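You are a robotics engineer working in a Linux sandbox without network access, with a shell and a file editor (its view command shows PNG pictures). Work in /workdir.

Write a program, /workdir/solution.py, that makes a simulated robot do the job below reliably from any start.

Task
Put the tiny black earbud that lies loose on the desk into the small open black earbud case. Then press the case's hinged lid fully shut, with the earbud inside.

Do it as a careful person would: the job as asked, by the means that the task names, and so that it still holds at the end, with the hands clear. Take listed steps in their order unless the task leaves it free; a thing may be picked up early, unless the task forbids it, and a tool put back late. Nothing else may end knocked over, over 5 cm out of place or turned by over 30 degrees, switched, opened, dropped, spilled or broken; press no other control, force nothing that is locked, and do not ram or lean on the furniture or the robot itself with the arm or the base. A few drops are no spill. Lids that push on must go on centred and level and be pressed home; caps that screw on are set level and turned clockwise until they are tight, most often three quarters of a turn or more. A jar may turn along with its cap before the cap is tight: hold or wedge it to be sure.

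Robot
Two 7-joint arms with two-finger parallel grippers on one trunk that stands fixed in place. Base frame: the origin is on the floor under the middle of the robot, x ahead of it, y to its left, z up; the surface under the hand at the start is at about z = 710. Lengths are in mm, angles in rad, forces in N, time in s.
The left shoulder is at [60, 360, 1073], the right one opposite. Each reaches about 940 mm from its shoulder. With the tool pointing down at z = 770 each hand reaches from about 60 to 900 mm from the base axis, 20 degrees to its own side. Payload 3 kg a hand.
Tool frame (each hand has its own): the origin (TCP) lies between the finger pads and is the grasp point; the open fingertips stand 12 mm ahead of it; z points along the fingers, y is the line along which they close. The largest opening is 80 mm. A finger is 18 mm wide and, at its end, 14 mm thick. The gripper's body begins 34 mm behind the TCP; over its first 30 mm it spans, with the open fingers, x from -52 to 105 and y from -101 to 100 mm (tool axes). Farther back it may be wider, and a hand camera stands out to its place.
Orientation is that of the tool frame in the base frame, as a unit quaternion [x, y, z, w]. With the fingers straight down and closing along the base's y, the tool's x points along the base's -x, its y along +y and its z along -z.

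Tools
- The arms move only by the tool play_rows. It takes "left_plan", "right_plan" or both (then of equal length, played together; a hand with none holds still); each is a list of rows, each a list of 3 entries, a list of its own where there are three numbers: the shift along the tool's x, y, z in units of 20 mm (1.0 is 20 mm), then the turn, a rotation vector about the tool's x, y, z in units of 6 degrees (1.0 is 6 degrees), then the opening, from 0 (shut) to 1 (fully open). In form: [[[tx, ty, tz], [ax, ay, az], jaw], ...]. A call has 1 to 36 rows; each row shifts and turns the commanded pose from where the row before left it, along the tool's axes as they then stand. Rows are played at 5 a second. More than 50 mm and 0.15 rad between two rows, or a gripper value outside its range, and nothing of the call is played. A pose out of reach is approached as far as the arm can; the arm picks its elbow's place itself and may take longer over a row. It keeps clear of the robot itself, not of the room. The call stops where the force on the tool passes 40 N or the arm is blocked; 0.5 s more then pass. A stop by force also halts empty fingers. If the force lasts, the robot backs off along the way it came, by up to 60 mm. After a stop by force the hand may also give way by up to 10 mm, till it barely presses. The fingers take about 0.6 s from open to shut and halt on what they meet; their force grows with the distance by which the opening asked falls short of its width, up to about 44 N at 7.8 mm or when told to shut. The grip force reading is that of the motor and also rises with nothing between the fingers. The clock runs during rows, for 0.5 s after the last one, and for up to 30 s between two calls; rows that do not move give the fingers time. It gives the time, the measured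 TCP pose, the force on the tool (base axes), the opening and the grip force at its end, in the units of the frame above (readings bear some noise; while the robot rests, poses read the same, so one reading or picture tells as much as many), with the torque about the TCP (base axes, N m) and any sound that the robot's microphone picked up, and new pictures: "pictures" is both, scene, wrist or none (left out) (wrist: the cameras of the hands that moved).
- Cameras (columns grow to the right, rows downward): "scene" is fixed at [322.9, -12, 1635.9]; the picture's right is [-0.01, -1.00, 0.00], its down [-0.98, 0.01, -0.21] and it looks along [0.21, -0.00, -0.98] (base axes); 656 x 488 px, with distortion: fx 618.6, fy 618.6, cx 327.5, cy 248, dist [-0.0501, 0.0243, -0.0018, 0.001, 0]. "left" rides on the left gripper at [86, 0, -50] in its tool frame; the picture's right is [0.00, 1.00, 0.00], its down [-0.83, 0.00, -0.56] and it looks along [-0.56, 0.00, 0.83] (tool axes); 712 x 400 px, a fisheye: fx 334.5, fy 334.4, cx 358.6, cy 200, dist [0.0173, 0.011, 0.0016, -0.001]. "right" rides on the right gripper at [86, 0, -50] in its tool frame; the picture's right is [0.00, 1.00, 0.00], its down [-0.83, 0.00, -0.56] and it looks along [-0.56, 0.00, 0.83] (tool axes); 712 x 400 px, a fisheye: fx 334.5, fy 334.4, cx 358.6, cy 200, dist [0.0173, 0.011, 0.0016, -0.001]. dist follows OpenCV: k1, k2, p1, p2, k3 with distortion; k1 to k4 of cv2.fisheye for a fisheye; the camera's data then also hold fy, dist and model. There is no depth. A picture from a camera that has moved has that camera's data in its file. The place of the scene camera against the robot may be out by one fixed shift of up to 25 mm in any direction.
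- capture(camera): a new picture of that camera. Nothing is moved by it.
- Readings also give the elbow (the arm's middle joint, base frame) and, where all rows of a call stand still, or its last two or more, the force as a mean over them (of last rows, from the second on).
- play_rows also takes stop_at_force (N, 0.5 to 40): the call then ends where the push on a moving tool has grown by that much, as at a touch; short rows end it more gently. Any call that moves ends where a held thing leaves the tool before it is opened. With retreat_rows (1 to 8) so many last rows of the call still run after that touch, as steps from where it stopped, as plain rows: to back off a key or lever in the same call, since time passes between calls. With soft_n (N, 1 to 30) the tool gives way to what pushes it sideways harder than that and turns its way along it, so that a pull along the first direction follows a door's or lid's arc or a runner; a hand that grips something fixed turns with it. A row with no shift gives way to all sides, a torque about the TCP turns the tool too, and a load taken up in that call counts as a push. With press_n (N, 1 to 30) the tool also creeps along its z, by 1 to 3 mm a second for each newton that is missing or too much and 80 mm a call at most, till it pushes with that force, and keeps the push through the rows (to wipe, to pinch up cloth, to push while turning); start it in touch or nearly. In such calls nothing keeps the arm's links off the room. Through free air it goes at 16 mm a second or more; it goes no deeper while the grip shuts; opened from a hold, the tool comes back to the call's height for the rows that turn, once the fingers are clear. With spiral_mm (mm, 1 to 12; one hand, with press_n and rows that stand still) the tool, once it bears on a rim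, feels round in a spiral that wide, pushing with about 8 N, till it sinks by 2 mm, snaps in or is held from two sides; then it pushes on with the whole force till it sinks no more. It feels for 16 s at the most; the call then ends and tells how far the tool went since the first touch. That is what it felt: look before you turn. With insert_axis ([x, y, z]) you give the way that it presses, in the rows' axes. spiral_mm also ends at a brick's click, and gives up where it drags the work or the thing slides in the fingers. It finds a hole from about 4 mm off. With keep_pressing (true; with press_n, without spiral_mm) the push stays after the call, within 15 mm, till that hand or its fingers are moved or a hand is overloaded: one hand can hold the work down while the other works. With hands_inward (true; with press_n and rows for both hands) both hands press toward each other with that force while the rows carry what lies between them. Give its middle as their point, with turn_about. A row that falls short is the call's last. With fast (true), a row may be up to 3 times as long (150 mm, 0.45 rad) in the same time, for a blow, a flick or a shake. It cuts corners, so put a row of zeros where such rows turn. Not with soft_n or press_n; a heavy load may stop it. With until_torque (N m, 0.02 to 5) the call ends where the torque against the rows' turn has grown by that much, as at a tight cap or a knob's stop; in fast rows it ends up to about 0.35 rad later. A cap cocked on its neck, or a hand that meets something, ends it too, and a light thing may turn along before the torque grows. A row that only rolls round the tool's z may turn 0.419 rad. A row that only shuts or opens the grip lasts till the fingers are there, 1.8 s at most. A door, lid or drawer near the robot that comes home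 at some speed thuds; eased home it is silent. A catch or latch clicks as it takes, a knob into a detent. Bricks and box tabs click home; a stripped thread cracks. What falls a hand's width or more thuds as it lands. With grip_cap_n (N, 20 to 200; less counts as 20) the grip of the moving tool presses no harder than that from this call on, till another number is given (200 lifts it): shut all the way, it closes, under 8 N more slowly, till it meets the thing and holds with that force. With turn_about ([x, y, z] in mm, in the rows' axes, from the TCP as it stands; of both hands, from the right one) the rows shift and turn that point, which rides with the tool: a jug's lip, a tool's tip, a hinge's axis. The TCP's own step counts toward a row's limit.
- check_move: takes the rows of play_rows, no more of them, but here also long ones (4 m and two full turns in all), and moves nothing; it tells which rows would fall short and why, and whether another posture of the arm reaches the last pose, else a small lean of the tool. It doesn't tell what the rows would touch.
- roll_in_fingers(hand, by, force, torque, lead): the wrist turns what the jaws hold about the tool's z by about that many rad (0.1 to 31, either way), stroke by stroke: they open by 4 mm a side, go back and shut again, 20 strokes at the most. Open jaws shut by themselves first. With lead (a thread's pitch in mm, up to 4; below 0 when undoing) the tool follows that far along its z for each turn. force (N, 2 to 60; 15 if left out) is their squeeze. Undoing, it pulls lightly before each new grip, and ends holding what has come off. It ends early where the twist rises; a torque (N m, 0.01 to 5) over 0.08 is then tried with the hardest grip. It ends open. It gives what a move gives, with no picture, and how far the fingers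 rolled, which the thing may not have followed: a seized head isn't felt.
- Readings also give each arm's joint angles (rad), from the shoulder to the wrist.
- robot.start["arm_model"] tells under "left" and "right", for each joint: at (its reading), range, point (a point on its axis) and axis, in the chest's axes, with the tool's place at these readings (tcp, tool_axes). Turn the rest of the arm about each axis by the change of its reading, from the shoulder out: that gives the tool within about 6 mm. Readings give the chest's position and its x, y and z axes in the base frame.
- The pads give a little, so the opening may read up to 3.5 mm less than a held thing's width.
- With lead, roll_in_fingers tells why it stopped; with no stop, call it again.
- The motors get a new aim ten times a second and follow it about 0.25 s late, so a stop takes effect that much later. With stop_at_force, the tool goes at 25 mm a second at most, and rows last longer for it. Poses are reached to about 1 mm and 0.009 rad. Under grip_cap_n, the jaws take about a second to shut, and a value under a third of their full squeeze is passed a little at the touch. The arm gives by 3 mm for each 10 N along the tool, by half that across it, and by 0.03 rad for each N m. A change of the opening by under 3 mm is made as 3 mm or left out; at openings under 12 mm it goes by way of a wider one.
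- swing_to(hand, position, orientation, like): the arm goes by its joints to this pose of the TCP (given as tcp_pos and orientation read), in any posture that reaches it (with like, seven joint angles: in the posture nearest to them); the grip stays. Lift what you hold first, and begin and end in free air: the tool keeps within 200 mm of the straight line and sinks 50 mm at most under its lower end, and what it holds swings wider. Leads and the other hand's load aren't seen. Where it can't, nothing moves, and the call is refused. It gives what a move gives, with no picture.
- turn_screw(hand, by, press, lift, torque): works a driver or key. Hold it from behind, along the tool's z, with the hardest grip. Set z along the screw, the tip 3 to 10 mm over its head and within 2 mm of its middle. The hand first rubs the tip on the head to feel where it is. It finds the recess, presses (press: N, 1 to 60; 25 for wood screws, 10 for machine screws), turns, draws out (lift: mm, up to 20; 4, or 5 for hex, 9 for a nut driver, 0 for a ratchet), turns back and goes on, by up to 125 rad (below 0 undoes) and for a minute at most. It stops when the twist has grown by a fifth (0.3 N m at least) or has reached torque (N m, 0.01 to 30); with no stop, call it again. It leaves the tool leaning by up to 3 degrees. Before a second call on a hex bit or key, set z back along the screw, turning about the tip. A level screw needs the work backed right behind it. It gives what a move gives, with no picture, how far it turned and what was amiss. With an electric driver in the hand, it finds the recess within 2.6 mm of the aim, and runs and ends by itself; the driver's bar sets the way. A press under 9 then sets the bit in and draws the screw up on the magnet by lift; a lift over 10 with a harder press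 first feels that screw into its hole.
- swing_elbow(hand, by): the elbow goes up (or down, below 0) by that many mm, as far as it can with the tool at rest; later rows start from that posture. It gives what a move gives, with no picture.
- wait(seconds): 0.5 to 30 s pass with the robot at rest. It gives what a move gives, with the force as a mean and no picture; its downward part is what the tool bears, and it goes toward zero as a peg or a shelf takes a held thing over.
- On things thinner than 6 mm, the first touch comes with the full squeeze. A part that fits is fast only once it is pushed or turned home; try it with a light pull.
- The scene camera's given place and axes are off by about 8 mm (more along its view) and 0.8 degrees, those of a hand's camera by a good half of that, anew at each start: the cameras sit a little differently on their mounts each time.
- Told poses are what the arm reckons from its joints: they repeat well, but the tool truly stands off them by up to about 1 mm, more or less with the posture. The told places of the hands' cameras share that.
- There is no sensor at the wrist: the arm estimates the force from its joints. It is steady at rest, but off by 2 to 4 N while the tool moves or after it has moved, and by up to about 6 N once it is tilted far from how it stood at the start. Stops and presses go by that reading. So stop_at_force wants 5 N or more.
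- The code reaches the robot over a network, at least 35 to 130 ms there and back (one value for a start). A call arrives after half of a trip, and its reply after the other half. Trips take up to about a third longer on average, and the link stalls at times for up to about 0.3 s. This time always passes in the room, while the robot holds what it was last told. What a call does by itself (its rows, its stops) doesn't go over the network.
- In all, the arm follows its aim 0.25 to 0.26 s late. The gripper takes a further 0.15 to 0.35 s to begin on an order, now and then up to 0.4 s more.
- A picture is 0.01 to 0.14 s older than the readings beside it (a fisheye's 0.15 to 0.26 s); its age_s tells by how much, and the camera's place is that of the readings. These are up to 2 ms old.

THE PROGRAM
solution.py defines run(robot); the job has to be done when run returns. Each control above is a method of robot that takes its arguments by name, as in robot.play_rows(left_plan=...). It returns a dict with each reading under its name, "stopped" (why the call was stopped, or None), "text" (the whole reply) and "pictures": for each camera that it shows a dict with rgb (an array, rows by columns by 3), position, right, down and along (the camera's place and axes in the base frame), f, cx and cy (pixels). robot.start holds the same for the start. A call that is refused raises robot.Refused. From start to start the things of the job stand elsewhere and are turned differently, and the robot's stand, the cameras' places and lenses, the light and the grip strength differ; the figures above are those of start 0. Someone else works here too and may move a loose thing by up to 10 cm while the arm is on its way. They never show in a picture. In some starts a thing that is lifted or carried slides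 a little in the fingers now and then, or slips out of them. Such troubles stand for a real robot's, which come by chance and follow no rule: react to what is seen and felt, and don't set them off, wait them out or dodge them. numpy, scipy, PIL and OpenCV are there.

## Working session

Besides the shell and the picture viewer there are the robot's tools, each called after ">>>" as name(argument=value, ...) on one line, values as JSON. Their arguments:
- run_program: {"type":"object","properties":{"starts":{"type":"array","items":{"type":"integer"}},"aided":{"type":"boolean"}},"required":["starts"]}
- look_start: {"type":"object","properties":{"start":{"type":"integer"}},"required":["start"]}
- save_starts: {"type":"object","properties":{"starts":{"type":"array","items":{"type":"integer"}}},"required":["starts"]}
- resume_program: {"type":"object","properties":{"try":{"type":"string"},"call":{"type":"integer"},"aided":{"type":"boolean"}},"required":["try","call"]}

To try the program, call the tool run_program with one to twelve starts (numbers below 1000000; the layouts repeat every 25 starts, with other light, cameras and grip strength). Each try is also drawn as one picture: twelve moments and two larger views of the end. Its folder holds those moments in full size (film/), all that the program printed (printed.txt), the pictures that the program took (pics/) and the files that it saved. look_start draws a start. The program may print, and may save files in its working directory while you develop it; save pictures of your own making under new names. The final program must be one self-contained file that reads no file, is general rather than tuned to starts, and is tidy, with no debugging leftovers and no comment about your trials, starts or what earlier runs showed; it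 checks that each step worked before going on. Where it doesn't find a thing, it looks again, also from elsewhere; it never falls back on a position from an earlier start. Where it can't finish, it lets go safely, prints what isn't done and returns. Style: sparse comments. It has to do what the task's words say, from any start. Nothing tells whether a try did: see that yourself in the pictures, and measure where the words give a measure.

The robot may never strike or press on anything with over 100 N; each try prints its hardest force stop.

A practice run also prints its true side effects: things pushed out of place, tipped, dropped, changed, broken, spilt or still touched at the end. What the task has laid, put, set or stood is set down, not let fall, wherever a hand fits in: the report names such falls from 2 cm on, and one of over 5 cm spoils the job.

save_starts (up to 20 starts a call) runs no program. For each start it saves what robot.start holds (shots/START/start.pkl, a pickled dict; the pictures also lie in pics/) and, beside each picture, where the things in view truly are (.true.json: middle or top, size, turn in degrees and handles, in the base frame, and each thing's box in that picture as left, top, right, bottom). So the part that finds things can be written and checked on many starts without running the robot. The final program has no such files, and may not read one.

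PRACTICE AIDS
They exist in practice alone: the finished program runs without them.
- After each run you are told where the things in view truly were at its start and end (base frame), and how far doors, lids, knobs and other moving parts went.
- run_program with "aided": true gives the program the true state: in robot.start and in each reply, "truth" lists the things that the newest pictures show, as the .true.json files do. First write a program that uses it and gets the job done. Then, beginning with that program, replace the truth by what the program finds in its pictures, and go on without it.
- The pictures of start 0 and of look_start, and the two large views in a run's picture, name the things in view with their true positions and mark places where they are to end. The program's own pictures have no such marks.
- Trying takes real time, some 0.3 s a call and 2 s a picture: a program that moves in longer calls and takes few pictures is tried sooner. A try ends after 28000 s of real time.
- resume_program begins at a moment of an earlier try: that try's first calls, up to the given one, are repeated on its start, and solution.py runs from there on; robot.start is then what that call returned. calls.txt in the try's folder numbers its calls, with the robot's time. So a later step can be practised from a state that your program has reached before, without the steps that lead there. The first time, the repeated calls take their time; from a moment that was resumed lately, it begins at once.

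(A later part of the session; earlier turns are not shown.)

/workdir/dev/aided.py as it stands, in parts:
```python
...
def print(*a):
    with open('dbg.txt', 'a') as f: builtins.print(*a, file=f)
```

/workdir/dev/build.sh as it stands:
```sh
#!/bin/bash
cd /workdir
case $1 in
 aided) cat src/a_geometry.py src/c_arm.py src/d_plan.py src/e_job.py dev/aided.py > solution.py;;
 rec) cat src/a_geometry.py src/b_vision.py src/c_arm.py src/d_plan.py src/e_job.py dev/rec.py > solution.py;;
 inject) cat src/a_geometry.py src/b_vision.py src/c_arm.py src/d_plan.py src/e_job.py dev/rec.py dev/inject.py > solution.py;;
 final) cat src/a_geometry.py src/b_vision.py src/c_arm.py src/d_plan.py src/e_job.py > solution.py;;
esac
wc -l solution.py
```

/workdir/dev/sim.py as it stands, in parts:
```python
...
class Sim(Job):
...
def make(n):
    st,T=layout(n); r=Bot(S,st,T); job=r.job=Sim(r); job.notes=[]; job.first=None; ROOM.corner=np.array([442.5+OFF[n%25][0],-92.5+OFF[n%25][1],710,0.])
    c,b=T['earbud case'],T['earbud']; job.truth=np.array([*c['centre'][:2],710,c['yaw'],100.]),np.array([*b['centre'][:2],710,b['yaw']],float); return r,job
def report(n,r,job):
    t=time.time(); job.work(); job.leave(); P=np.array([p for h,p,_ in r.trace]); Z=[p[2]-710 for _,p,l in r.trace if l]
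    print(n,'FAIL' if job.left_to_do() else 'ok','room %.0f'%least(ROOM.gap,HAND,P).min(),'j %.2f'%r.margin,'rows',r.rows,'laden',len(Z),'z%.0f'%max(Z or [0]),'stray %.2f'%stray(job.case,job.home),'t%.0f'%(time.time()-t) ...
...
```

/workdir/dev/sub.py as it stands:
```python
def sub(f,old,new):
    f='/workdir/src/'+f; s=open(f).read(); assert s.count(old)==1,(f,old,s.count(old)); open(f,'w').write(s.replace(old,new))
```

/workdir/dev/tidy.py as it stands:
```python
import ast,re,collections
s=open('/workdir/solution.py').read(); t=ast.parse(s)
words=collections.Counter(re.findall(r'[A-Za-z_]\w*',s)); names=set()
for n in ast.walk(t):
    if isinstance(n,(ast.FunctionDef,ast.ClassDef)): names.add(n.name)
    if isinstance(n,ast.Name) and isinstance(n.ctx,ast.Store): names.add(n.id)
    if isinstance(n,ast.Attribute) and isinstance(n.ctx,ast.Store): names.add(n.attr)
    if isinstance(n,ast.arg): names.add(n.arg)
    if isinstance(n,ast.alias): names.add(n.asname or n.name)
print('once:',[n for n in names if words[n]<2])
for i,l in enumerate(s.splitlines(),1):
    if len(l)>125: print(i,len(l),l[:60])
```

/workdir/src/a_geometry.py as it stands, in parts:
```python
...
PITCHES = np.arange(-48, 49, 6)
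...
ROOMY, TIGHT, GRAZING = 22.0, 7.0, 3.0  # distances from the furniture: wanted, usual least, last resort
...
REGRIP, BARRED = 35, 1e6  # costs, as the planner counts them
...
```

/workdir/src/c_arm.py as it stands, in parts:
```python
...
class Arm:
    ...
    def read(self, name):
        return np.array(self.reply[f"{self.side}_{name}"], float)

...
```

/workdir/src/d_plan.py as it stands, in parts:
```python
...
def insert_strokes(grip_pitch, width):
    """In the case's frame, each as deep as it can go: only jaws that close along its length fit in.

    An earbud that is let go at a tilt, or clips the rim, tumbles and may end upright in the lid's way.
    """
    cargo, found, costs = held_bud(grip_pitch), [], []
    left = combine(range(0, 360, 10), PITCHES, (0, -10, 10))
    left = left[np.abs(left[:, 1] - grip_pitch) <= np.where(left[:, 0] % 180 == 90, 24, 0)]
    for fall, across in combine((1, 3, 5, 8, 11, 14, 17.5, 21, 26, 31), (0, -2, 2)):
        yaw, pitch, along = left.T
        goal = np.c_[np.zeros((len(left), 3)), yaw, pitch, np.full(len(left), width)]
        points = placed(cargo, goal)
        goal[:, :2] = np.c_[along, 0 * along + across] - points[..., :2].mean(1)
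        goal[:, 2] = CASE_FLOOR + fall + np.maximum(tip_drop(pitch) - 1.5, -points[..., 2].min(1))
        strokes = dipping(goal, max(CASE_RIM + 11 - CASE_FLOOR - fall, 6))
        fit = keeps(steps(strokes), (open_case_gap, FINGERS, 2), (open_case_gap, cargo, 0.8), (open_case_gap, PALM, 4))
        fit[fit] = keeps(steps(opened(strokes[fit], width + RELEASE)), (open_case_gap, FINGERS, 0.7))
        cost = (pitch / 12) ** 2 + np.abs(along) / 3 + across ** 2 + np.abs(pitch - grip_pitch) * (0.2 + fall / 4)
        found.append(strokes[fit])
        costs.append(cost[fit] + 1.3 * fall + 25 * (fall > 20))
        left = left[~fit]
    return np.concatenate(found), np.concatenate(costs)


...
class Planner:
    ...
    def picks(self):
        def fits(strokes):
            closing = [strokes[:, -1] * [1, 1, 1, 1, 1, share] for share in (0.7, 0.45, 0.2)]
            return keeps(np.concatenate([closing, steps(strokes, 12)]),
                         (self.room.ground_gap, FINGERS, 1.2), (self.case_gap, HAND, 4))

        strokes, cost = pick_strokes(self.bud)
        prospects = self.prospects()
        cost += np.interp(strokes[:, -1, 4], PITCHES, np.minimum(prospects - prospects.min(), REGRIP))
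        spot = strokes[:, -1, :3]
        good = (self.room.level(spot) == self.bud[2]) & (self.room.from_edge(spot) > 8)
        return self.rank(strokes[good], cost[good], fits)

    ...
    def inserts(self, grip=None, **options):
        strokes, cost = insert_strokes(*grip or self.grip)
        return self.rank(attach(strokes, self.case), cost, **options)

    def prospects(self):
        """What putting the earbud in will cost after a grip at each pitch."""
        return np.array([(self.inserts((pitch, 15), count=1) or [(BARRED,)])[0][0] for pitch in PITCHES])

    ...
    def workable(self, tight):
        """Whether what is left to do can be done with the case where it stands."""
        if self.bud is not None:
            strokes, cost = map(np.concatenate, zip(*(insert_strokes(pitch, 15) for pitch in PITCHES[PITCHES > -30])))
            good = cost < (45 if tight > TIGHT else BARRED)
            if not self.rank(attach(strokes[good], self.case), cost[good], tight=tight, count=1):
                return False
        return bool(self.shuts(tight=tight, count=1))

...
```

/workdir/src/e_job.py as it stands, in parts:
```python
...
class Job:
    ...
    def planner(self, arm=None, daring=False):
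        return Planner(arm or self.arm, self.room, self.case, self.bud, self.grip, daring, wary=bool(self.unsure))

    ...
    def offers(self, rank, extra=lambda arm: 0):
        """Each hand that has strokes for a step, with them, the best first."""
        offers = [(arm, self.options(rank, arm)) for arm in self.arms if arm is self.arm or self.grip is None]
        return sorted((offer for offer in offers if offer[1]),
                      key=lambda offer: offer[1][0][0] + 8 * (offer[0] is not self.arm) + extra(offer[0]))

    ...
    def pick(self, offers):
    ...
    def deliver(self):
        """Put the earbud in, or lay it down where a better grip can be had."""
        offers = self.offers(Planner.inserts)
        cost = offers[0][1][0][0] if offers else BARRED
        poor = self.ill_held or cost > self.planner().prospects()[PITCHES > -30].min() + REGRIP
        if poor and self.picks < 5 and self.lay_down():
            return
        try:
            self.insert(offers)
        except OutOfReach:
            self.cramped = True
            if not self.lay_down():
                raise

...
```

```bash
cd /workdir; cat runs/043_start12/dbg.txt; cat runs/043_start12/printed.txt | head
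```

```text
0 fall 18 p 0.0 w 14.5 to [-8.3 16.7  9.   7. ] 90 [710.0, 728.0]
    brushed [-0. -1.] [-28.3  14.7   9.   13. ] 90
    brushed [ 1. -0.] [12.7 12.7  9.  -1. ] 90
    brushed [-0. -1.] [  12.7   -5.3    9.  -105. ] 90
    brushed [-1.  0.] [-26.3  -5.3   9.  173. ] 90
1 fall 26 p 24 w 14.5 to [-0.3 -3.3  9.  58. ] 90 [710.0, 728.0]
    brushed [0. 1.] [-0.3 15.7  9.  58. ] 90
    brushed [ 1. -0.] [35.7 15.7  9.  92. ] 90
    brushed [-0. -1.] [35.7 -2.3  9.  92. ] 90
    brushed [-1.  0.] [  -6.3   -2.3    9.  -179. ] 90
2 fall 31 p -24 w 14.3 to [-1.3 26.7  6.  86. ] 180 [710.0, 722.0]
3 fall 18 p 0 w 14.5 to [ 9.7  1.7  6.  90. ] 180 [710.0, 722.0]
4 fall 26 p 36 w 14.5 to [ 0.7 -0.3  6.  90. ] 180 [710.0, 722.0]
5 fall 31 p 0 w 14.5 to [-0.3 -3.3  6.  90. ] 180 [710.0, 722.0]
6 fall 18 p -12 w 14.5 to [-0.3 20.7  6.  95. ] 180 [710.0, 722.0]
7 fall 26 p -24 w 14.5 to [ 0.7 -1.3  6.  90. ] 180 [710.0, 722.0]
8 fall 31 p 12 w 14.5 to [  0.7 -12.3   6.   93. ] 180 [710.0, 722.0]
9 fall 18 p -12 w 14.5 to [ 5.7 -0.3  6.  78. ] 180 [710.0, 722.0]
10 fall 26 p 24 w 14.5 to [ 0.7  0.7  6.  90. ] 180 [710.0, 722.0]
11 fall 31 p 12 w 14.5 to [ -12.3   -5.3    6.  -161. ] 180 [710.0, 722.0]
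12 fall 18 p 12 w 17.5 to [  0.7  -1.3   6.  180. ] 180 [710.0, 722.0]
13 fall 26 p -12 w 17.5 to [  -6.3   10.7    7.  -161. ] 90 [710.0, 725.0]
    brushed [-0. -1.] [ -8.3  -6.3   7.  180. ] 90
    brushed [ 1. -0.] [ 30.7  -6.3   7.  180. ] 90
    brushed [0. 1.] [  31.7   12.7    7.  -180. ] 90
    brushed [-1.  0.] [   1.7   11.7    7.  -180. ] 90
Traceback (most recent call last):
  File "solution.py", line 1523, in run
    arm.move(over(at, yaw, 30, 46, p), over(at, yaw, 0, 46, p), step=12); arm.squeeze()
                                                                          ~~~~~~~~~~~^^
  File "solution.py", line 652, in squeeze
    self.play([self.pose], hold=9, grip_cap_n=20)
```

```bash
cd /workdir; sleep 120; tail -n +17 /tmp/s0.txt; cat dev/sim.py; cat dev/xi.py; cat dev/x_drop.py
```

```text
16 ok room 11 j 0.22 rows 421 laden 44 z49 stray 0.70 t40 draw[p-48 r20 60mm] grip[p-12 r29 o46 d0] put[p-12 r11 fall1 tilt0 ac-0 y90] shut[p-48 r25] shut[p-24 r22] put[p-36 r21]
17 ok room 13 j 0.23 rows 390 laden 64 z48 stray 0.00 t11 grip[p42 r13 o64 d13] LAY grip[p-6 r29 o64 d18] put[p18 r17 fall1 tilt24 ac2 y-90] shut[p0 r30] shut[p0 r33]
18 ok room 10 j 0.31 rows 454 laden 68 z56 stray 0.52 t51 draw[p-36 r24 105mm] grip[p12 r19 o80 d13] put[p12 r19 fall18 tilt0 ac-0 y80] shut[p-12 r25] shut[p-24 r23] put[p-24 r19]
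19 ok room 12 j 0.34 rows 334 laden 53 z159 stray 0.00 t13 grip[p-12 r21 o64 d28] put[p-12 r13 fall18 tilt0 ac-0 y100] shut[p6 r23] shut[p0 r21]
20 ok room 12 j 0.23 rows 358 laden 27 z59 stray 0.43 t19 draw[p-18 r22 30mm] grip[p18 r23 o46 d9] put[p18 r12 fall31 tilt0 ac0 y70] shut[p30 r21] shut[p30 r23]
21 ok room 6 j 0.19 rows 472 laden 33 z48 stray 0.70 t46 draw[p6 r13 30mm] draw[p-24 r15 90mm] grip[p-6 r67 o46 d10] put[p-6 r12 fall1 tilt0 ac0 y90] shut[p0 r19] shut[p6 r25] put[p-18 r7]
"""Offline run of the job on a kinematic stand-in: python sim.py 0 1 2 ..."""
from fake import *
import itertools
OFF={0:(0,0),1:(0,0),2:(-50,-50),3:(0,50),4:(50,-50),5:(300,0),6:(0,50),7:(0,50),8:(50,0),9:(-100,0),10:(-50,0),11:(0,0),12:(-50,-50),13:(-50,50),14:(-250,-50),15:(-100,-100),16:(100,0),17:(-200,0),18:(0,50),19:(-200,100),20:(0,50),21:(-200,0),22:(-50,50),23:(0,0),24:(0,-50)}
S=load(['src/a_geometry.py','src/b_vision.py','src/c_arm.py','src/d_plan.py','src/e_job.py']); globals().update({k:v for k,v in S.items() if k not in('load','__name__')})
np.set_printoptions(suppress=True,precision=1,linewidth=200)
ROOM=Room(np.zeros(4)); S['askew']=lambda *a:0
class Bot(Fake):
    def play_rows(s,left_plan=None,right_plan=None,**kw):
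        h='left' if left_plan else 'right'; a=s.arms[h]; p,R=s.pose[h]; q=np.array([s.state[h+'_joint angles']],float)
        for t,w,jaw in left_plan or right_plan:
            assert np.linalg.norm(t)*20<=50 and np.radians(np.linalg.norm(w)*6)<=.15,(t,w)
            s.rows+=1; p=p+R@t*20; R=R@Rot.from_rotvec(np.array(w)*6,degrees=True).as_matrix()
            for _ in range(3):
                tcp,ax,P,A=a.chain(q); J=np.concatenate([np.cross(A,tcp-P)/1000,A],-1)[:,0].T
                q=q+np.linalg.pinv(J)@np.r_[(p-tcp[0])/1000,Rot.from_matrix(R@ax[0].T).as_rotvec()]
            s.margin=min(s.margin,np.minimum(q-a.limits[:,0],a.limits[:,1]-q).min())
            width=jaw*80 or (s.held if s.job.arm.squeezing else 0); s.state[h+'_width']=width
            s.trace.append((h,np.r_[p,np.degrees(np.arctan2(-R[0,1],R[1,1])),np.degrees(np.arctan2(R[2,0],-R[2,2])),width],s.job.grip is not None))
        s.pose[h]=p,R; s.state.update({h+'_tcp_pos':p,h+'_orientation':Rot.from_matrix(R).as_quat(),h+'_joint angles':q[0]})
        return dict(s.reply(),text='heard: click' if s.job.case is not None and s.job.case[4]<=UPRIGHT else '')
class Sim(Job):
    def find_desk(s):
        for arm in s.arms: arm.move(arm.home,step=35)
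        s.arm.move(s.FIRST_LOOKS[0],step=35); s.room=ROOM
    def calibrate(s):
        if not s.arm.calibrated:
            list(itertools.islice(s.tour(s.overviews()),2)); s.arm.calibrated=True; s.search(None)
    def look(s): return None
    def search(s,views):
        if s.bud is not None and s.picks: s.bud[3]=s.bud[3]
        if s.case is None: s.case,s.bud=s.truth; s.home=s.case.copy() if s.first is None else s.first
        if s.hunch==1: s.stowed=True
        s.unsure=set()
    def confirm(s,thing): return np.zeros(3)
    def feel(s,pose): return 0.
    def lay_down(s): s.notes.append('LAY'); return Job.lay_down(s)
    def approach(s,what,thing,*a):
        s.robot.held=35 if 'back' in what else 15
        r=Job.approach(s,what,thing,*a); g=r[0][1]; name=what.split()[0]
        room=least(s.room.gap,HAND,between(r[0],5)).min()
        s.notes.append('%s%s[p%.0f r%.0f%s]'%(name,'L'*(s.arm.side=='left'),g[4],room,' fall%.0f tilt%.0f ac%.0f y%.0f'%(placed(held_bud(s.grip[0]),g)[:,2].min()-s.case[2]-CASE_FLOOR,g[4]-s.grip[0],to_local(placed(held_bud(s.grip[0]),g).mean(0),s.case)[1],wrap(g[3]-s.case[3])) if what=='put the earbud in' else ' o%.0f d%.0f'%(g[5],wrap(g[3]-s.bud[3],90)) if name=='grip' else ' %.0fmm'%np.linalg.norm(r[0][2,:2]-g[:2]) if name=='draw' else ''))
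        return r
def make(n):
    st,T=layout(n); r=Bot(S,st,T); job=r.job=Sim(r); job.notes=[]; job.first=None; ROOM.corner=np.array([442.5+OFF[n%25][0],-92.5+OFF[n%25][1],710,0.])
    c,b=T['earbud case'],T['earbud']; job.truth=np.array([*c['centre'][:2],710,c['yaw'],100.]),np.array([*b['centre'][:2],710,b['yaw']],float); return r,job
def report(n,r,job):
    t=time.time(); job.work(); job.leave(); P=np.array([p for h,p,_ in r.trace]); Z=[p[2]-710 for _,p,l in r.trace if l]
    print(n,'FAIL' if job.left_to_do() else 'ok','room %.0f'%least(ROOM.gap,HAND,P).min(),'j %.2f'%r.margin,'rows',r.rows,'laden',len(Z),'z%.0f'%max(Z or [0]),'stray %.2f'%stray(job.case,job.home),'t%.0f'%(time.time()-t),*job.notes,flush=True)
if __name__=='__main__':
    for n in map(int,sys.argv[1:]): report(n,*make(n))
from sim import *
for p in range(-48,49,12):
    st,c=insert_strokes(p,15); g=st[:,1]; pts=placed(held_bud(p),g); ac=pts.mean(1)[:,1].round(); fall=(pts[...,2].min(1)-CASE_FLOOR).round(); al=pts.mean(1)[:,0].round()
    print('pitch %3d'%p,' '.join('%d:%d/%d'%(g[i,3],fall[i],ac[i]) for i in np.argsort(g[:,3]) if g[i,4]==p and al[i]==0 and 60<=g[i,3]%180<=120 or g[i,4]==p and al[i]==0 and g[i,3]%90==0))

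def run(robot):
    np.set_printoptions(suppress=True, precision=1)
    out = open('dbg.txt', 'w')
    job = Job(robot); job.find_desk(); job.calibrate(); arm = job.arm
    def truth():
        for cam in ('right', 'scene'):
            for t in robot.capture(camera=cam)['truth']:
                if t['name'] == 'earbud': return np.array([*t['centre'], t['yaw']], float), t
    spot = np.array([580., -5])
    job.pick(job.offers(Planner.picks)[:1])
    Y = 90 + arm.pose[3] - wrap(arm.pose[3])
    def over(b, yaw, z, o, p=0): return np.array([*(b[:2] + heading(yaw) * 8 * np.sin(np.radians(p))), DESK + 1.5 + tip_drop(p) + z, yaw, p, o])
    arm.move(over(spot, arm.pose[3], 25, 14))
    for trial, (extra, p0, p1) in enumerate([(5, 0, 0), (5, -10, -18), (15, -10, -18), (5, 10, 18), (5, 0, 25), (5, 0, -25), (15, 0, 25), (15, 0, -25)] * 5):
        if trial:
            yaw = Y + wrap(b[3] - Y, 180)
            if abs(yaw - Y) > 35:
                yaw = Y + wrap(b[3] - Y, 90); print('    wide', file=out)
            arm.move(over(b, yaw, 30, 46, p0), over(b, yaw, 0, 46, p0)); arm.squeeze()
            arm.move(raised(arm.pose, 25))
            if np.linalg.norm(b[:2] - spot) > 60 or arm.read('width') < 9: break
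        w = arm.read('width')
        arm.move(over(spot, Y, 25, w, p1), over(spot, Y, 17, w, p1), hold=1)
        b0, t0 = truth()
        arm.release(w + extra)
        arm.move(over(spot, Y, 30, 46))
        b, t = truth()
        print(trial, extra, p0, p1, 'w', w, 'from', b0 - [*spot, 710, 0], t0['tilt'], 'to', b - [*spot, 710, 0], t['tilt'], t['foot_top_z'], file=out, flush=True)
        for k in range(4):
            if t['tilt'] < 20 or t['tilt'] > 160: break
            way = heading(Y + 90 * (k % 2) + (180 if np.dot(heading(Y + 90 * (k % 2)), b[:2] - spot) > 0 else 0))
            h = 12.5 if b[2] > 718 else 10
            arm.move(over(b[:2] - 27 * way, Y, 30, 12), over(b[:2] - 27 * way, Y, h, 0), hold=2)
            arm.move(over(b[:2] + 3 * way, Y, h, 0), step=4)
            arm.move(over(b[:2], Y, 30, 46)); b, t = truth(); print('    brushed', way, b - [*spot, 710, 0], t['tilt'], file=out, flush=True)
```

```bash
cd /workdir/dev; export OMP_NUM_THREADS=1; python xi.py; tail -n 3 /tmp/s0.txt; grep -l -i "fall\|fell" ../runs/*/*.txt | head -20; ls ../runs/038_start301
```

```text
pitch -48 70:26/-2 80:11/-2 90:11/0 100:11/-2 110:26/-2 270:31/0
pitch -36 70:26/-2 80:11/-2 90:8/0 100:11/-2 110:26/-2 260:31/0 270:26/0 280:31/0
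pitch -24 70:26/-2 80:11/-2 90:8/-2 100:11/-2 110:26/-2 250:31/-2 260:21/-2 270:18/0 280:21/-2 290:31/-2
pitch -12 60:31/-2 70:18/-2 80:11/-2 90:1/0 100:11/-2 110:18/-2 120:31/-2 240:31/-2 250:26/-2 260:14/0 270:14/0 280:14/0 290:26/-2 300:31/-2
pitch   0 60:26/-2 70:18/-2 80:11/0 90:8/-2 100:11/0 110:18/-2 120:26/-2 240:26/-2 250:18/-2 260:11/0 270:8/-2 280:11/0 290:18/-2 300:26/-2
pitch  12 60:31/-2 70:26/-2 80:14/0 90:14/0 100:14/0 110:26/-2 120:31/-2 240:31/-2 250:18/-2 260:11/-2 270:1/0 280:11/-2 290:18/-2 300:31/-2
pitch  24 70:31/-2 80:21/-2 90:18/0 100:21/-2 110:31/-2 250:26/-2 260:11/-2 270:8/-2 280:11/-2 290:26/-2
pitch  36 80:31/0 90:26/0 100:31/0 250:26/-2 260:11/-2 270:8/0 280:11/-2 290:26/-2
pitch  48 90:31/0 250:26/-2 260:11/-2 270:11/0 280:11/-2 290:26/-2
20 ok room 12 j 0.23 rows 358 laden 27 z59 stray 0.43 t19 draw[p-18 r22 30mm] grip[p18 r23 o46 d9] put[p18 r12 fall31 tilt0 ac0 y70] shut[p30 r21] shut[p30 r23]
21 ok room 6 j 0.19 rows 472 laden 33 z48 stray 0.70 t46 draw[p6 r13 30mm] draw[p-24 r15 90mm] grip[p-6 r67 o46 d10] put[p-6 r12 fall1 tilt0 ac0 y90] shut[p0 r19] shut[p6 r25] put[p-18 r7]
22 ok room 16 j 0.26 rows 371 laden 34 z48 stray 0.70 t39 draw[p-30 r23 60mm] grip[p-18 r28 o46 d0] put[p-24 r27 fall1 tilt-6 ac-0 y90] shut[p-36 r22] shut[p-30 r22] put[p-24 r24]
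../runs/043_start12/dbg.txt
calls.txt
film
film.png
pics
printed.txt
solution.py
```

```bash
cd /workdir/dev; export OMP_NUM_THREADS=1; tail -n 2 /tmp/s0.txt; cat > xp.py <<'E'
from sim import *
class P(Sim):
    def deliver(s):
        pl=s.planner(); print('  case',s.case,'grip',s.grip,'prospects',dict(zip(PITCHES.tolist(),pl.prospects().clip(0,999).round().astype(int).tolist())),flush=True)
        Sim.deliver(s)
for n in map(int,sys.argv[1:]):
    r,job=make(n); job.__class__=P; report(n,r,job)
E
python xp.py 20 > /tmp/a.txt & python xp.py 5 19 > /tmp/b.txt; wait; cat /tmp/a.txt /tmp/b.txt
```

```text
23 ok room 9 j 0.28 rows 310 laden 55 z48 stray 0.00 t10 grip[p-30 r9 o80 d-18] put[p-18 r21 fall1 tilt12 ac-2 y90] shut[p-36 r22] shut[p-36 r23]
24 ok room 28 j 0.33 rows 262 laden 32 z47 stray 0.00 t8 grip[p-18 r28 o64 d25] put[p-18 r70 fall1 tilt0 ac-0 y90] shut[p0 r35] shut[p0 r28]
  case [491.  106.7 710.  184.6 100. ] grip (np.float64(18.0), 15) prospects {-48: 167, -42: 118, -36: 116, -30: 112, -24: 118, -18: 134, -12: 313, -6: 999, 0: 999, 6: 287, 12: 999, 18: 94, 24: 99, 30: 95, 36: 99, 42: 999, 48: 135}
20 ok room 12 j 0.24 rows 350 laden 28 z58 stray 0.43 t34 draw[p-18 r22 30mm] grip[p18 r23 o46 d9] put[p18 r12 fall31 tilt0 ac-0 y70] shut[p30 r21] shut[p30 r23]
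  case [815.8 -22.7 710.   90.6 100. ] grip (np.float64(-30.0), 15) prospects {-48: 88, -42: 84, -36: 78, -30: 74, -24: 47, -18: 85, -12: 119, -6: 144, 0: 170, 6: 153, 12: 127, 18: 92, 24: 54, 30: 81, 36: 90, 42: 95, 48: 104}
5 ok room 5 j 0.34 rows 413 laden 34 z61 stray 0.70 t35 draw[p42 r33 45mm] gripL[p-30 r5 o80 d-15] putL[p-30 r27 fall21 tilt0 ac-2 y-80] shutL[p-30 r23] shutL[p-30 r25]
  case [448. 143. 710.  89. 100.] grip (np.float64(-12.0), 15) prospects {-48: 999, -42: 999, -36: 999, -30: 999, -24: 999, -18: 999, -12: 58, -6: 58, 0: 54, 6: 55, 12: 999, 18: 999, 24: 999, 30: 999, 36: 999, 42: 999, 48: 999}
19 ok room 12 j 0.34 rows 336 laden 56 z152 stray 0.00 t14 grip[p-12 r21 o64 d28] put[p-12 r13 fall18 tilt0 ac-0 y100] shut[p6 r23] shut[p0 r21]
```

```bash
cd /workdir/dev; export OMP_NUM_THREADS=1; python - <<'E'
from sub import sub
sub('d_plan.py', "good = cost < (45 if tight > TIGHT else BARRED)", "good = cost < (45 if tight > GRAZING else BARRED)")
E
python xp.py 20 > /tmp/a.txt & python xp.py 5 > /tmp/b.txt; wait; cat /tmp/a.txt /tmp/b.txt; cat xn.py
```

```text
  case [556.6  38.9 710.  157.9 100. ] grip (np.float64(-12.0), 15) prospects {-48: 146, -42: 118, -36: 78, -30: 64, -24: 36, -18: 30, -12: 30, -6: 39, 0: 52, 6: 62, 12: 50, 18: 52, 24: 57, 30: 91, 36: 101, 42: 149, 48: 184}
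20 ok room 3 j 0.29 rows 465 laden 38 z56 stray 0.70 t96 draw[p-18 r22 30mm] draw[p48 r6 105mm] grip[p-12 r27 o46 d3] put[p-12 r22 fall14 tilt0 ac0 y-80] shut[p0 r23] shut[p-18 r24] put[p-24 r12]
  case [815.8 -22.7 710.   90.6 100. ] grip (np.float64(-30.0), 15) prospects {-48: 88, -42: 84, -36: 78, -30: 74, -24: 47, -18: 85, -12: 119, -6: 144, 0: 170, 6: 153, 12: 127, 18: 92, 24: 54, 30: 81, 36: 90, 42: 95, 48: 104}
5 ok room 5 j 0.34 rows 413 laden 34 z61 stray 0.70 t36 draw[p42 r33 45mm] gripL[p-30 r5 o80 d-15] putL[p-30 r27 fall21 tilt0 ac-2 y-80] shutL[p-30 r23] shutL[p-30 r25]
from sim import *
for n in map(int,sys.argv[1:]):
    for k in range(6):
        rng=np.random.default_rng(100*n+k); r,job=make(n); d=rng.normal(size=2)*1.6
        for t in job.truth: t[:2]+=d+rng.normal(size=2)*.6
        job.truth[0][3]+=rng.normal()*1.5; job.truth[1][3]+=rng.normal()*8
        print(d.round(1),end=' '); report(n,r,job)
```

```bash
cd /workdir/dev; export OMP_NUM_THREADS=1; python - <<'E'
from sub import sub
sub('d_plan.py', "1.3 * fall + 25 * (fall > 20)", "1.3 * fall + 40 * (fall > 20)")
E
python sim.py 5 20 1 2 3 4 6 7 9 10 12 13 > /tmp/a.txt & python sim.py 0 8 11 14 15 16 17 18 19 21 22 23 24 > /tmp/b.txt; wait; cat /tmp/a.txt /tmp/b.txt | sort -n
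```

```text
0 ok room 20 j 0.34 rows 287 laden 37 z52 stray 0.00 t15 grip[p12 r27 o64 d-11] put[p12 r20 fall14 tilt0 ac0 y100] shut[p0 r23] shut[p-18 r25]
1 ok room 12 j 0.28 rows 436 laden 31 z46 stray 0.52 t80 draw[p48 r16 105mm] grip[p-12 r71 o46 d3] put[p-12 r26 fall14 tilt0 ac-0 y-80] shut[p-30 r23] shut[p-24 r23] put[p-30 r12]
2 ok room 16 j 0.17 rows 409 laden 41 z59 stray 0.52 t38 draw[p-30 r23 60mm] grip[p-30 r19 o80 d10] put[p-30 r21 fall18 tilt0 ac0 y90] shut[p0 r26] shut[p0 r26] put[p6 r20]
3 ok room 17 j 0.28 rows 383 laden 26 z79 stray 0.00 t24 draw[p18 r23 60mm] grip[p-24 r62 o46 d0] put[p-24 r22 fall18 tilt0 ac-2 y-100] shut[p-30 r23] shut[p-24 r23] put[p-30 r20]
4 ok room 17 j 0.31 rows 336 laden 38 z83 stray 0.45 t16 draw[p24 r22 30mm] grip[p-18 r23 o46 d7] put[p-18 r19 fall14 tilt0 ac0 y-90] shut[p-18 r22] shut[p-30 r24]
5 ok room 5 j 0.24 rows 583 laden 77 z68 stray 0.70 t39 draw[p42 r33 45mm] gripL[p-30 r5 o80 d-15] LAY gripL[p-24 r22 o80 d6] putL[p-24 r22 fall18 tilt0 ac-2 y-80] shutL[p36 r23] shutL[p-12 r24]
6 ok room 22 j 0.29 rows 260 laden 22 z47 stray 0.00 t5 grip[p-12 r52 o46 d0] put[p-30 r31 fall1 tilt-18 ac0 y90] shut[p-30 r23] shut[p0 r22]
7 ok room 5 j 0.33 rows 346 laden 67 z80 stray 0.00 t29 grip[p6 r7 o80 d-26] put[p6 r38 fall1 tilt0 ac0 y-90] shut[p0 r27] shut[p0 r33]
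8 ok room 10 j 0.36 rows 391 laden 28 z50 stray 0.70 t68 draw[p-30 r11 90mm] grip[p-12 r21 o80 d3] put[p-12 r21 fall14 tilt0 ac-0 y-80] shut[p-30 r22] shut[p-24 r24] put[p-24 r9]
9 ok room 11 j 0.36 rows 279 laden 26 z50 stray 0.00 t9 grip[p-18 r11 o64 d10] put[p-18 r21 fall18 tilt0 ac0 y-100] shut[p24 r26] shut[p24 r20]
10 ok room 21 j 0.18 rows 263 laden 24 z47 stray 0.00 t6 grip[p-18 r64 o46 d8] put[p-18 r26 fall1 tilt0 ac-0 y90] shut[p-42 r23] shut[p-18 r23]
11 ok room 12 j 0.14 rows 462 laden 68 z63 stray 0.70 t73 draw[p-42 r18 135mm] grip[p36 r25 o46 d3] put[p36 r24 fall11 tilt0 ac-2 y-80] shut[p-18 r23] shut[p-24 r23] put[p-24 r12]
12 ok room 17 j 0.35 rows 256 laden 32 z46 stray 0.00 t7 grip[p0 r73 o46 d1] put[p0 r21 fall11 tilt0 ac0 y80] shut[p0 r24] shut[p0 r22]
13 ok room 20 j 0.33 rows 284 laden 31 z47 stray 0.00 t6 grip[p-18 r24 o46 d5] put[p-18 r28 fall1 tilt0 ac0 y90] shut[p-36 r23] shut[p-12 r25]
14 ok room 15 j 0.10 rows 474 laden 48 z47 stray 0.70 t52 draw[p6 r20 60mm] grip[p-12 r51 o46 d31] LAY grip[p-12 r23 o46 d0] put[p-24 r24 fall1 tilt-12 ac-0 y90] shut[p0 r21] shut[p0 r25] put[p36 r21]
15 ok room 15 j 0.17 rows 293 laden 41 z83 stray 0.00 t14 grip[p24 r16 o80 d-14] put[p24 r22 fall18 tilt0 ac-0 y90] shut[p-12 r23] shut[p-12 r23]
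16 ok room 11 j 0.18 rows 419 laden 42 z49 stray 0.70 t41 draw[p-48 r20 60mm] grip[p-12 r29 o46 d0] put[p-12 r11 fall1 tilt0 ac-0 y90] shut[p-48 r25] shut[p-24 r22] put[p-36 r21]
17 ok room 13 j 0.23 rows 398 laden 69 z52 stray 0.00 t11 grip[p42 r13 o64 d13] LAY grip[p-6 r29 o64 d18] put[p18 r17 fall1 tilt24 ac2 y-90] shut[p0 r30] shut[p0 r33]
18 ok room 13 j 0.30 rows 788 laden 138 z49 stray 0.52 t71 draw[p-36 r24 105mm] grip[p12 r21 o64 d19] LAY grip[p12 r22 o46 d0] LAY grip[p12 r22 o46 d0] LAY grip[p12 r22 o46 d0] LAY grip[p12 r22 o46 d0] put[p18 r16 fall14 tilt6 ac0 y90] shut[p-12 r25] shut[p-24 r23] put[p-24 r19]
19 ok room 11 j 0.34 rows 341 laden 58 z143 stray 0.00 t13 grip[p-12 r21 o64 d28] put[p-12 r13 fall18 tilt0 ac-0 y100] shut[p6 r23] shut[p0 r21]
20 ok room 3 j 0.29 rows 462 laden 40 z47 stray 0.70 t88 draw[p-18 r22 30mm] draw[p48 r6 105mm] grip[p-12 r27 o46 d3] put[p-12 r22 fall14 tilt0 ac0 y-80] shut[p0 r23] shut[p-18 r24] put[p-24 r12]
21 ok room 10 j 0.32 rows 439 laden 53 z136 stray 0.85 t48 draw[p6 r13 30mm] draw[p-6 r10 30mm] grip[p-6 r67 o46 d10] put[p-6 r20 fall18 tilt0 ac-2 y-110] shut[p0 r17] shut[p0 r16]
22 ok room 16 j 0.27 rows 371 laden 35 z52 stray 0.70 t41 draw[p-30 r23 60mm] grip[p-18 r28 o46 d0] put[p-24 r27 fall1 tilt-6 ac-0 y90] shut[p-36 r22] shut[p-30 r22] put[p-24 r24]
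23 ok room 9 j 0.27 rows 312 laden 58 z63 stray 0.00 t12 grip[p-30 r9 o80 d-18] put[p-18 r21 fall1 tilt12 ac-2 y90] shut[p-36 r22] shut[p-36 r23]
24 ok room 23 j 0.33 rows 266 laden 31 z52 stray 0.00 t9 grip[p-18 r28 o64 d25] put[p-18 r70 fall1 tilt0 ac-0 y90] shut[p0 r23] shut[p0 r32]
```

```bash
cd /workdir/dev; export OMP_NUM_THREADS=1; python - <<'E'
import re
s=open('xp.py').read()
s=s.replace("        Sim.deliver(s)\n","        print('    actual',[round(e[0]) for e in pl.inserts()],'pose',s.arm.pose)\n        Sim.deliver(s)\n    def pick(s,offers):\n        pl=s.planner(); print('  at pick',s.bud,dict(zip(PITCHES.tolist(),pl.prospects().clip(0,999).round().astype(int).tolist())),[(round(c),st[1,3:].tolist()) for c,st in offers[0][1]],flush=True)\n        Sim.pick(s,offers)\n")
open('xp.py','w').write(s)
E
python xp.py 18 > /tmp/a.txt & python xp.py 14 17 > /tmp/b.txt; wait; cat /tmp/a.txt /tmp/b.txt | cut -c1-420
```

```text
  at pick [646.  55. 710. -61.] {-48: 146, -42: 98, -36: 88, -30: 62, -24: 33, -18: 38, -12: 47, -6: 76, 0: 60, 6: 48, 12: 36, 18: 36, 24: 31, 30: 61, 36: 88, 42: 97, 48: 101} [(27, [132.0, 12.0, 64.0]), (28, [138.0, 12.0, 64.0]), (29, [125.99999999999999, 12.0, 64.0]), (32, [132.0, 12.0, 80.0]), (34, [144.0, 12.0, 64.0]), (35, [132.0, 6.0, 64.0])]
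  case [484.2  67.  710.  195.3 100. ] grip (np.float64(12.0), 15) prospects {-48: 145, -42: 102, -36: 91, -30: 65, -24: 36, -18: 41, -12: 50, -6: 79, 0: 64, 6: 64, 12: 52, 18: 52, 24: 47, 30: 76, 36: 103, 42: 112, 48: 116}
    actual [52, 53, 74, 81, 89, 95] pose [634.1  44.3 755.1 132.   12.   15. ]
18 ok room 16 j 0.11 rows 464 laden 56 z49 stray 0.52 t76 draw[p-36 r24 105mm] grip[p12 r19 o64 d13] put[p12 r19 fall18 tilt0 ac-0 y80] shut[p0 r23] shut[p0 r21] put[p-24 r19]
  at pick [ 202.  -49.  710. -121.] {-48: 165, -42: 124, -36: 107, -30: 34, -24: 29, -18: 24, -12: 25, -6: 26, 0: 40, 6: 32, 12: 31, 18: 31, 24: 36, 30: 41, 36: 159, 42: 999, 48: 999} [(32, [0.0, -12.0, 46.0]), (33, [0.0, -6.0, 46.0]), (34, [180.0, 12.0, 46.0]), (34, [180.0, 6.0, 46.0]), (35, [0.0, -12.0, 46.0]), (36, [0.0, -12.0, 64.0])]
  case [386.3 -50.2 710.  -26.6 100. ] grip (np.float64(-12.0), 15) prospects {-48: 999, -42: 999, -36: 999, -30: 999, -24: 999, -18: 999, -12: 999, -6: 61, 0: 58, 6: 45, 12: 38, 18: 35, 24: 45, 30: 50, 36: 91, 42: 111, 48: 130}
    actual [] pose [202.  -49.  755.1   0.  -12.   15. ]
  at pick [232.5 -57.5 710.    0. ] {-48: 65, -42: 51, -36: 34, -30: 25, -24: 20, -18: 12, -12: 15, -6: 22, 0: 35, 6: 23, 12: 16, 18: 13, 24: 21, 30: 26, 36: 25, 42: 29, 48: 38} [(11, [12.0, -12.0, 46.0]), (12, [0.0, -12.0, 46.0]), (12, [102.0, -18.0, 46.0]), (13, [6.0, -12.0, 46.0]), (13, [-78.0, 18.0, 46.0]), (13, [0.0, -12.0, 64.0])]
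  case [386.3 -50.2 710.  -26.6 100. ] grip (np.float64(-12.0), 15) prospects {-48: 999, -42: 999, -36: 999, -30: 999, -24: 999, -18: 999, -12: 999, -6: 59, 0: 56, 6: 43, 12: 36, 18: 33, 24: 43, 30: 48, 36: 88, 42: 109, 48: 128}
    actual [] pose [232.5 -57.5 755.1  12.  -12.   15. ]
  at pick [232.5 -57.5 710.    0. ] {-48: 114, -42: 94, -36: 74, -30: 34, -24: 29, -18: 23, -12: 24, -6: 25, 0: 39, 6: 36, 12: 52, 18: 999, 24: 76, 30: 53, 36: 48, 42: 43, 48: 40} [(9, [0.0, -12.0, 46.0]), (10, [6.0, -12.0, 46.0]), (11, [6.0, -6.0, 46.0]), (12, [12.0, -6.0, 46.0]), (13, [12.0, -12.0, 46.0]), (13, [90.0, -6.0, 46.0])]
  case [386.3 -50.2 710.  -26.6 100. ] grip (np.float64(-12.0), 15) prospects {-48: 999, -42: 999, -36: 167, -30: 132, -24: 999, -18: 999, -12: 999, -6: 60, 0: 59, 6: 45, 12: 38, 18: 36, 24: 46, 30: 50, 36: 91, 42: 111, 48: 130}
    actual [] pose [232.5 -57.5 755.1   0.  -12.   15. ]
  at pick [232.5 -57.5 710.    0. ] {-48: 999, -42: 999, -36: 999, -30: 999, -24: 999, -18: 999, -12: 999, -6: 999, 0: 999, 6: 999, 12: 999, 18: 999, 24: 999, 30: 999, 36: 999, 42: 999, 48: 999} [(12, [-180.0, 18.0, 46.0]), (13, [-174.0, 18.0, 46.0]), (13, [-186.0, 18.0, 46.0]), (15, [-78.0, 18.0, 46.0]), (16, [-180.0, 18.0, 46.0]), (17, [-174.0, 18.0, 46.0])]
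  case [386.3 -50.2 710.  -26.6 100. ] grip (np.float64(18.0), 15) prospects {-48: 76, -42: 63, -36: 46, -30: 37, -24: 32, -18: 24, -12: 27, -6: 34, 0: 40, 6: 26, 12: 20, 18: 17, 24: 25, 30: 30, 36: 28, 42: 32, 48: 40}
    actual [17, 30, 34, 39, 52, 59] pose [ 232.5  -57.5  755.6 -180.    18.    15. ]
14 ok room 10 j 0.03 rows 731 laden 84 z47 stray 0.28 t120 draw[p6 r20 60mm] grip[p-12 r51 o46 d31] LAY grip[p-12 r38 o46 d12] LAY grip[p-12 r23 o46 d0] LAY gripL[p18 r29 o46 d0] putL[p24 r23 fall1 tilt6 ac0 y-90] shutL[p6 r23] shutL[p0 r22] putL[p18 r10]
  at pick [309. 120. 710. -55.] {-48: 999, -42: 191, -36: 999, -30: 999, -24: 99, -18: 79, -12: 36, -6: 32, 0: 35, 6: 23, 12: 22, 18: 21, 24: 26, 30: 31, 36: 68, 42: 91, 48: 107} [(86, [227.99999999999997, 42.0, 64.0]), (89, [221.99999999999997, 42.0, 64.0]), (91, [215.99999999999997, 48.0, 64.0]), (92, [227.99999999999997, 42.0, 64.0]), (94, [221.99999999999997, 42.0, 64.0]), (96, [227.99999999999997, 36.0, 64.0])]
  case [398. -37. 710. 104. 100.] grip (np.float64(42.0), 15) prospects {-48: 999, -42: 196, -36: 999, -30: 999, -24: 105, -18: 85, -12: 42, -6: 37, 0: 43, 6: 66, 12: 101, 18: 111, 24: 110, 30: 108, 36: 124, 42: 142, 48: 146}
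    actual [142, 193] pose [280.4 112.1 751.3 228.   42.   15. ]
  at pick [282.5  -7.5 710.  210. ] {-48: 999, -42: 189, -36: 999, -30: 999, -24: 98, -18: 78, -12: 35, -6: 31, 0: 36, 6: 59, 12: 96, 18: 106, 24: 105, 30: 102, 36: 119, 42: 137, 48: 141} [(19, [48.0, -6.0, 64.0]), (20, [204.0, 0.0, 80.0]), (22, [204.0, 0.0, 64.0]), (23, [48.0, -6.0, 64.0]), (24, [204.0, 0.0, 64.0]), (24, [48.0, -6.0, 80.0])]
  case [398. -37. 710. 104. 100.] grip (np.float64(-6.0), 15) prospects {-48: 999, -42: 200, -36: 999, -30: 999, -24: 107, -18: 88, -12: 44, -6: 36, 0: 38, 6: 26, 12: 25, 18: 23, 24: 29, 30: 34, 36: 71, 42: 94, 48: 110}
    actual [36, 40, 43, 49, 53, 53] pose [270.6   3.2 754.3  48.   -6.   15. ]
17 ok room 13 j 0.23 rows 398 laden 66 z52 stray 0.00 t12 grip[p42 r13 o64 d13] LAY grip[p-6 r29 o64 d18] put[p18 r17 fall1 tilt24 ac2 y-90] shut[p0 r30] shut[p0 r33]
```

```bash
cd /workdir/dev; export OMP_NUM_THREADS=1; python - <<'E'
from sub import sub
sub('e_job.py', "[PITCHES > -30].min() + REGRIP\n", "[PITCHES > -30].min() + REGRIP * self.picks\n")
E
cat > /tmp/xn2.py <<'E'
E
(timeout 560 python xn.py 18 14 > /tmp/a.txt &  timeout 560 python xn.py 5 20 > /tmp/b.txt; wait); cat /tmp/a.txt /tmp/b.txt | cut -c1-330
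```

```text
[-0.3 -2.2] 18 ok room 14 j 0.13 rows 463 laden 55 z49 stray 0.52 t78 draw[p-36 r25 105mm] grip[p12 r20 o64 d17] put[p12 r21 fall18 tilt0 ac-0 y80] shut[p0 r25] shut[p0 r23] put[p-24 r19]
[-0.1 -1.3] 18 ok room 17 j 0.14 rows 473 laden 57 z49 stray 0.52 t62 draw[p-36 r24 105mm] grip[p12 r21 o64 d15] put[p12 r22 fall18 tilt0 ac-0 y80] shut[p0 r26] shut[p0 r24] put[p-24 r19]
[ 0.9 -1.8] 18 ok room 13 j 0.29 rows 462 laden 70 z59 stray 0.63 t54 draw[p-36 r25 105mm] grip[p12 r22 o64 d12] put[p12 r20 fall18 tilt0 ac-0 y80] shut[p-12 r24] shut[p-24 r24] put[p-24 r18]
[ 1.8 -0.3] 18 ok room 17 j 0.12 rows 544 laden 67 z52 stray 0.52 t67 draw[p-36 r24 105mm] grip[p12 r23 o64 d21] LAY grip[p12 r22 o46 d0] put[p12 r20 fall18 tilt0 ac-0 y80] shut[p0 r24] shut[p0 r22] put[p-24 r19]
[ 3.2 -2.1] 18 ok room 17 j 0.15 rows 467 laden 56 z49 stray 0.52 t69 draw[p-36 r24 105mm] grip[p12 r22 o80 d21] put[p12 r23 fall18 tilt0 ac-0 y80] shut[p0 r26] shut[p0 r25] put[p-30 r17]
[-2.3 -0.8] 18 ok room 16 j 0.31 rows 457 laden 73 z65 stray 0.52 t47 draw[p-36 r24 105mm] grip[p12 r22 o64 d13] put[p12 r16 fall14 tilt0 ac0 y80] shut[p-12 r25] shut[p-24 r23] put[p-24 r20]
[-0.5  3.9] 14 ok room 10 j 0.11 rows 394 laden 48 z49 stray 0.52 t37 draw[p6 r20 60mm] grip[p12 r26 o46 d14] put[p-12 r10 fall1 tilt-24 ac0 y90] shut[p0 r22] shut[p0 r26] put[p6 r22]
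[-0.1  1.4] 14 ok room 13 j 0.11 rows 398 laden 38 z49 stray 0.52 t37 draw[p6 r19 60mm] grip[p-12 r51 o46 d39] put[p-18 r16 fall1 tilt-6 ac0 y90] shut[p0 r22] shut[p6 r21] put[p0 r21]
[-2.4 -2.1] 14 ok room 17 j 0.22 rows 417 laden 34 z48 stray 0.69 t17 draw[p-12 r18 45mm] gripL[p12 r33 o46 d39] putL[p30 r17 fall1 tilt18 ac0 y-90] shutL[p0 r27] shutL[p0 r29]
[0.1 0.3] 14 ok room 17 j 0.14 rows 354 laden 44 z50 stray 0.43 t18 draw[p-24 r18 30mm] grip[p0 r27 o46 d34] put[p0 r18 fall18 tilt0 ac-2 y70] shut[p6 r21] shut[p6 r23]
[ 3.3 -0.5] 14 ok room 16 j 0.11 rows 494 laden 58 z46 stray 0.52 t55 draw[p6 r22 60mm] grip[p-12 r42 o46 d36] LAY grip[p-6 r22 o46 d6] put[p-18 r16 fall1 tilt-12 ac0 y90] shut[p0 r22] shut[p0 r22] put[p6 r23]
[ 1.1 -1.4] 5 ok room 5 j 0.27 rows 571 laden 57 z81 stray 0.70 t45 gripL[p-30 r5 o80 d-12] LAY draw[p42 r32 45mm] gripL[p-24 r20 o64 d-12] putL[p-24 r19 fall18 tilt0 ac-2 y-80] shutL[p-30 r22] shutL[p-30 r24]
[-1.8  0.4] 5 ok room 5 j 0.29 rows 531 laden 74 z61 stray 0.70 t28 draw[p42 r34 45mm] gripL[p-30 r5 o80 d-12] LAY gripL[p-24 r22 o80 d6] putL[p-24 r25 fall18 tilt0 ac-2 y-80] shutL[p-30 r26] shutL[p-30 r28]
[ 0.2 -0.1] 5 ok room 7 j 0.27 rows 410 laden 34 z78 stray 0.00 t19 gripL[p-30 r7 o80 d15] putL[p-36 r12 fall26 tilt-6 ac-0 y-90] shut[p-36 r22] shut[p-36 r27]
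[ 0.4 -3. ] Trying again: no safe way to grip the earbud.
5 ok room 7 j 0.16 rows 657 laden 36 z50 stray 0.52 t45 draw[p42 r34 45mm] draw[p6 r41 30mm] gripL[p-30 r7 o80 d-8] putL[p-24 r15 fall18 tilt6 ac0 y-90] shutL[p18 r25] shutL[p18 r23] putL[p-36 r33]
[-0.1 -0.7] 5 ok room 5 j 0.30 rows 501 laden 74 z81 stray 0.70 t25 draw[p42 r33 45mm] gripL[p-30 r5 o80 d-21] LAY gripL[p-24 r22 o80 d6] putL[p-24 r19 fall18 tilt0 ac-2 y-80] shutL[p-30 r23] shutL[p-30 r25]
[ 2. -2.] 5 ok room 5 j 0.30 rows 640 laden 68 z49 stray 0.52 t52 draw[p48 r44 45mm] draw[p12 r41 30mm] draw[p24 r49 30mm] gripL[p-30 r5 o80 d-10] LAY gripL[p-24 r22 o80 d6] putL[p-24 r25 fall18 tilt0 ac-2 y-80] shutL[p-18 r22] shutL[p-18 r24] putL[p36 r31]
[2.1 1.4] 20 ok room 17 j 0.20 rows 431 laden 39 z48 stray 0.52 t52 draw[p-36 r24 105mm] grip[p-18 r25 o46 d0] put[p-18 r21 fall14 tilt0 ac0 y-90] shut[p-12 r24] shut[p-24 r22] put[p-30 r22]
[ 0.3 -2. ] 20 ok room 7 j 0.16 rows 333 laden 32 z50 stray 0.43 t22 draw[p24 r24 30mm] grip[p18 r22 o46 d14] put[p18 r7 fall18 tilt0 ac-2 y80] shut[p36 r25] shut[p30 r24]
[ 0.2 -2. ] 20 ok room 4 j 0.27 rows 489 laden 37 z53 stray 0.70 t57 draw[p24 r23 30mm] draw[p48 r6 105mm] grip[p-12 r26 o46 d0] put[p-12 r23 fall14 tilt0 ac-0 y-80] shut[p-12 r22] shut[p-12 r21] put[p-24 r13]
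[-0.5 -0.2] 20 ok room 18 j 0.21 rows 465 laden 38 z47 stray 0.33 t55 draw[p-36 r26 105mm] grip[p-18 r34 o46 d-1] put[p-18 r20 fall14 tilt0 ac-0 y-90] shut[p12 r26] shut[p12 r29] put[p-30 r22]
[0.4 1.1] 20 ok room 19 j 0.21 rows 467 laden 39 z48 stray 0.33 t56 draw[p-36 r25 105mm] grip[p-18 r34 o46 d2] put[p-18 r20 fall14 tilt0 ac0 y-90] shut[p12 r27] shut[p12 r28] put[p-30 r21]
[1.9 1. ] 20 ok room 5 j 0.30 rows 486 laden 36 z50 stray 0.70 t83 draw[p24 r22 30mm] draw[p48 r6 105mm] grip[p-18 r33 o46 d-1] put[p-18 r25 fall14 tilt0 ac-0 y-90] shut[p0 r23] shut[p-18 r23] put[p-24 r10]
```

```bash
cd /workdir; export OMP_NUM_THREADS=1; dev/build.sh final; python dev/tidy.py; cp solution.py solution_final_v4.py; cat dev/inside.py
```

```text
1501 solution.py
once: ['data', 'run']
"""For each run: the two wrist pictures round the first lid stroke, and the last. python dev/inside.py 030"""
import sys,glob,cv2,numpy as np,os
ims=[]
for d in sorted(glob.glob(f'/workdir/runs/{sys.argv[1]}_*')):
    fs=[f for f in sorted(glob.glob(d+'/pics/*.png')) if 'scene' not in f and int(os.path.basename(f)[:3])]
    n=np.array([int(os.path.basename(f)[:3]) for f in fs]); k=int(np.argmax(np.diff(n)))
    for f in fs[k-1],fs[-1]:
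        im=cv2.imread(f)[130:270,285:435].copy(); im=(255*(im/255)**.55).astype(np.uint8); im=cv2.resize(im,None,fx=1.4,fy=1.4,interpolation=cv2.INTER_CUBIC)
        cv2.putText(im,d.split('start')[-1]+' '+os.path.basename(f)[:3],(4,16),0,.5,(0,0,255),1); ims.append(im)
c=8; ims+=[0*ims[0]]*(-len(ims)%c)
cv2.imwrite('/workdir/dev_a.png',np.vstack([np.hstack(ims[i:i+c]) for i in range(0,len(ims),c)]))
```

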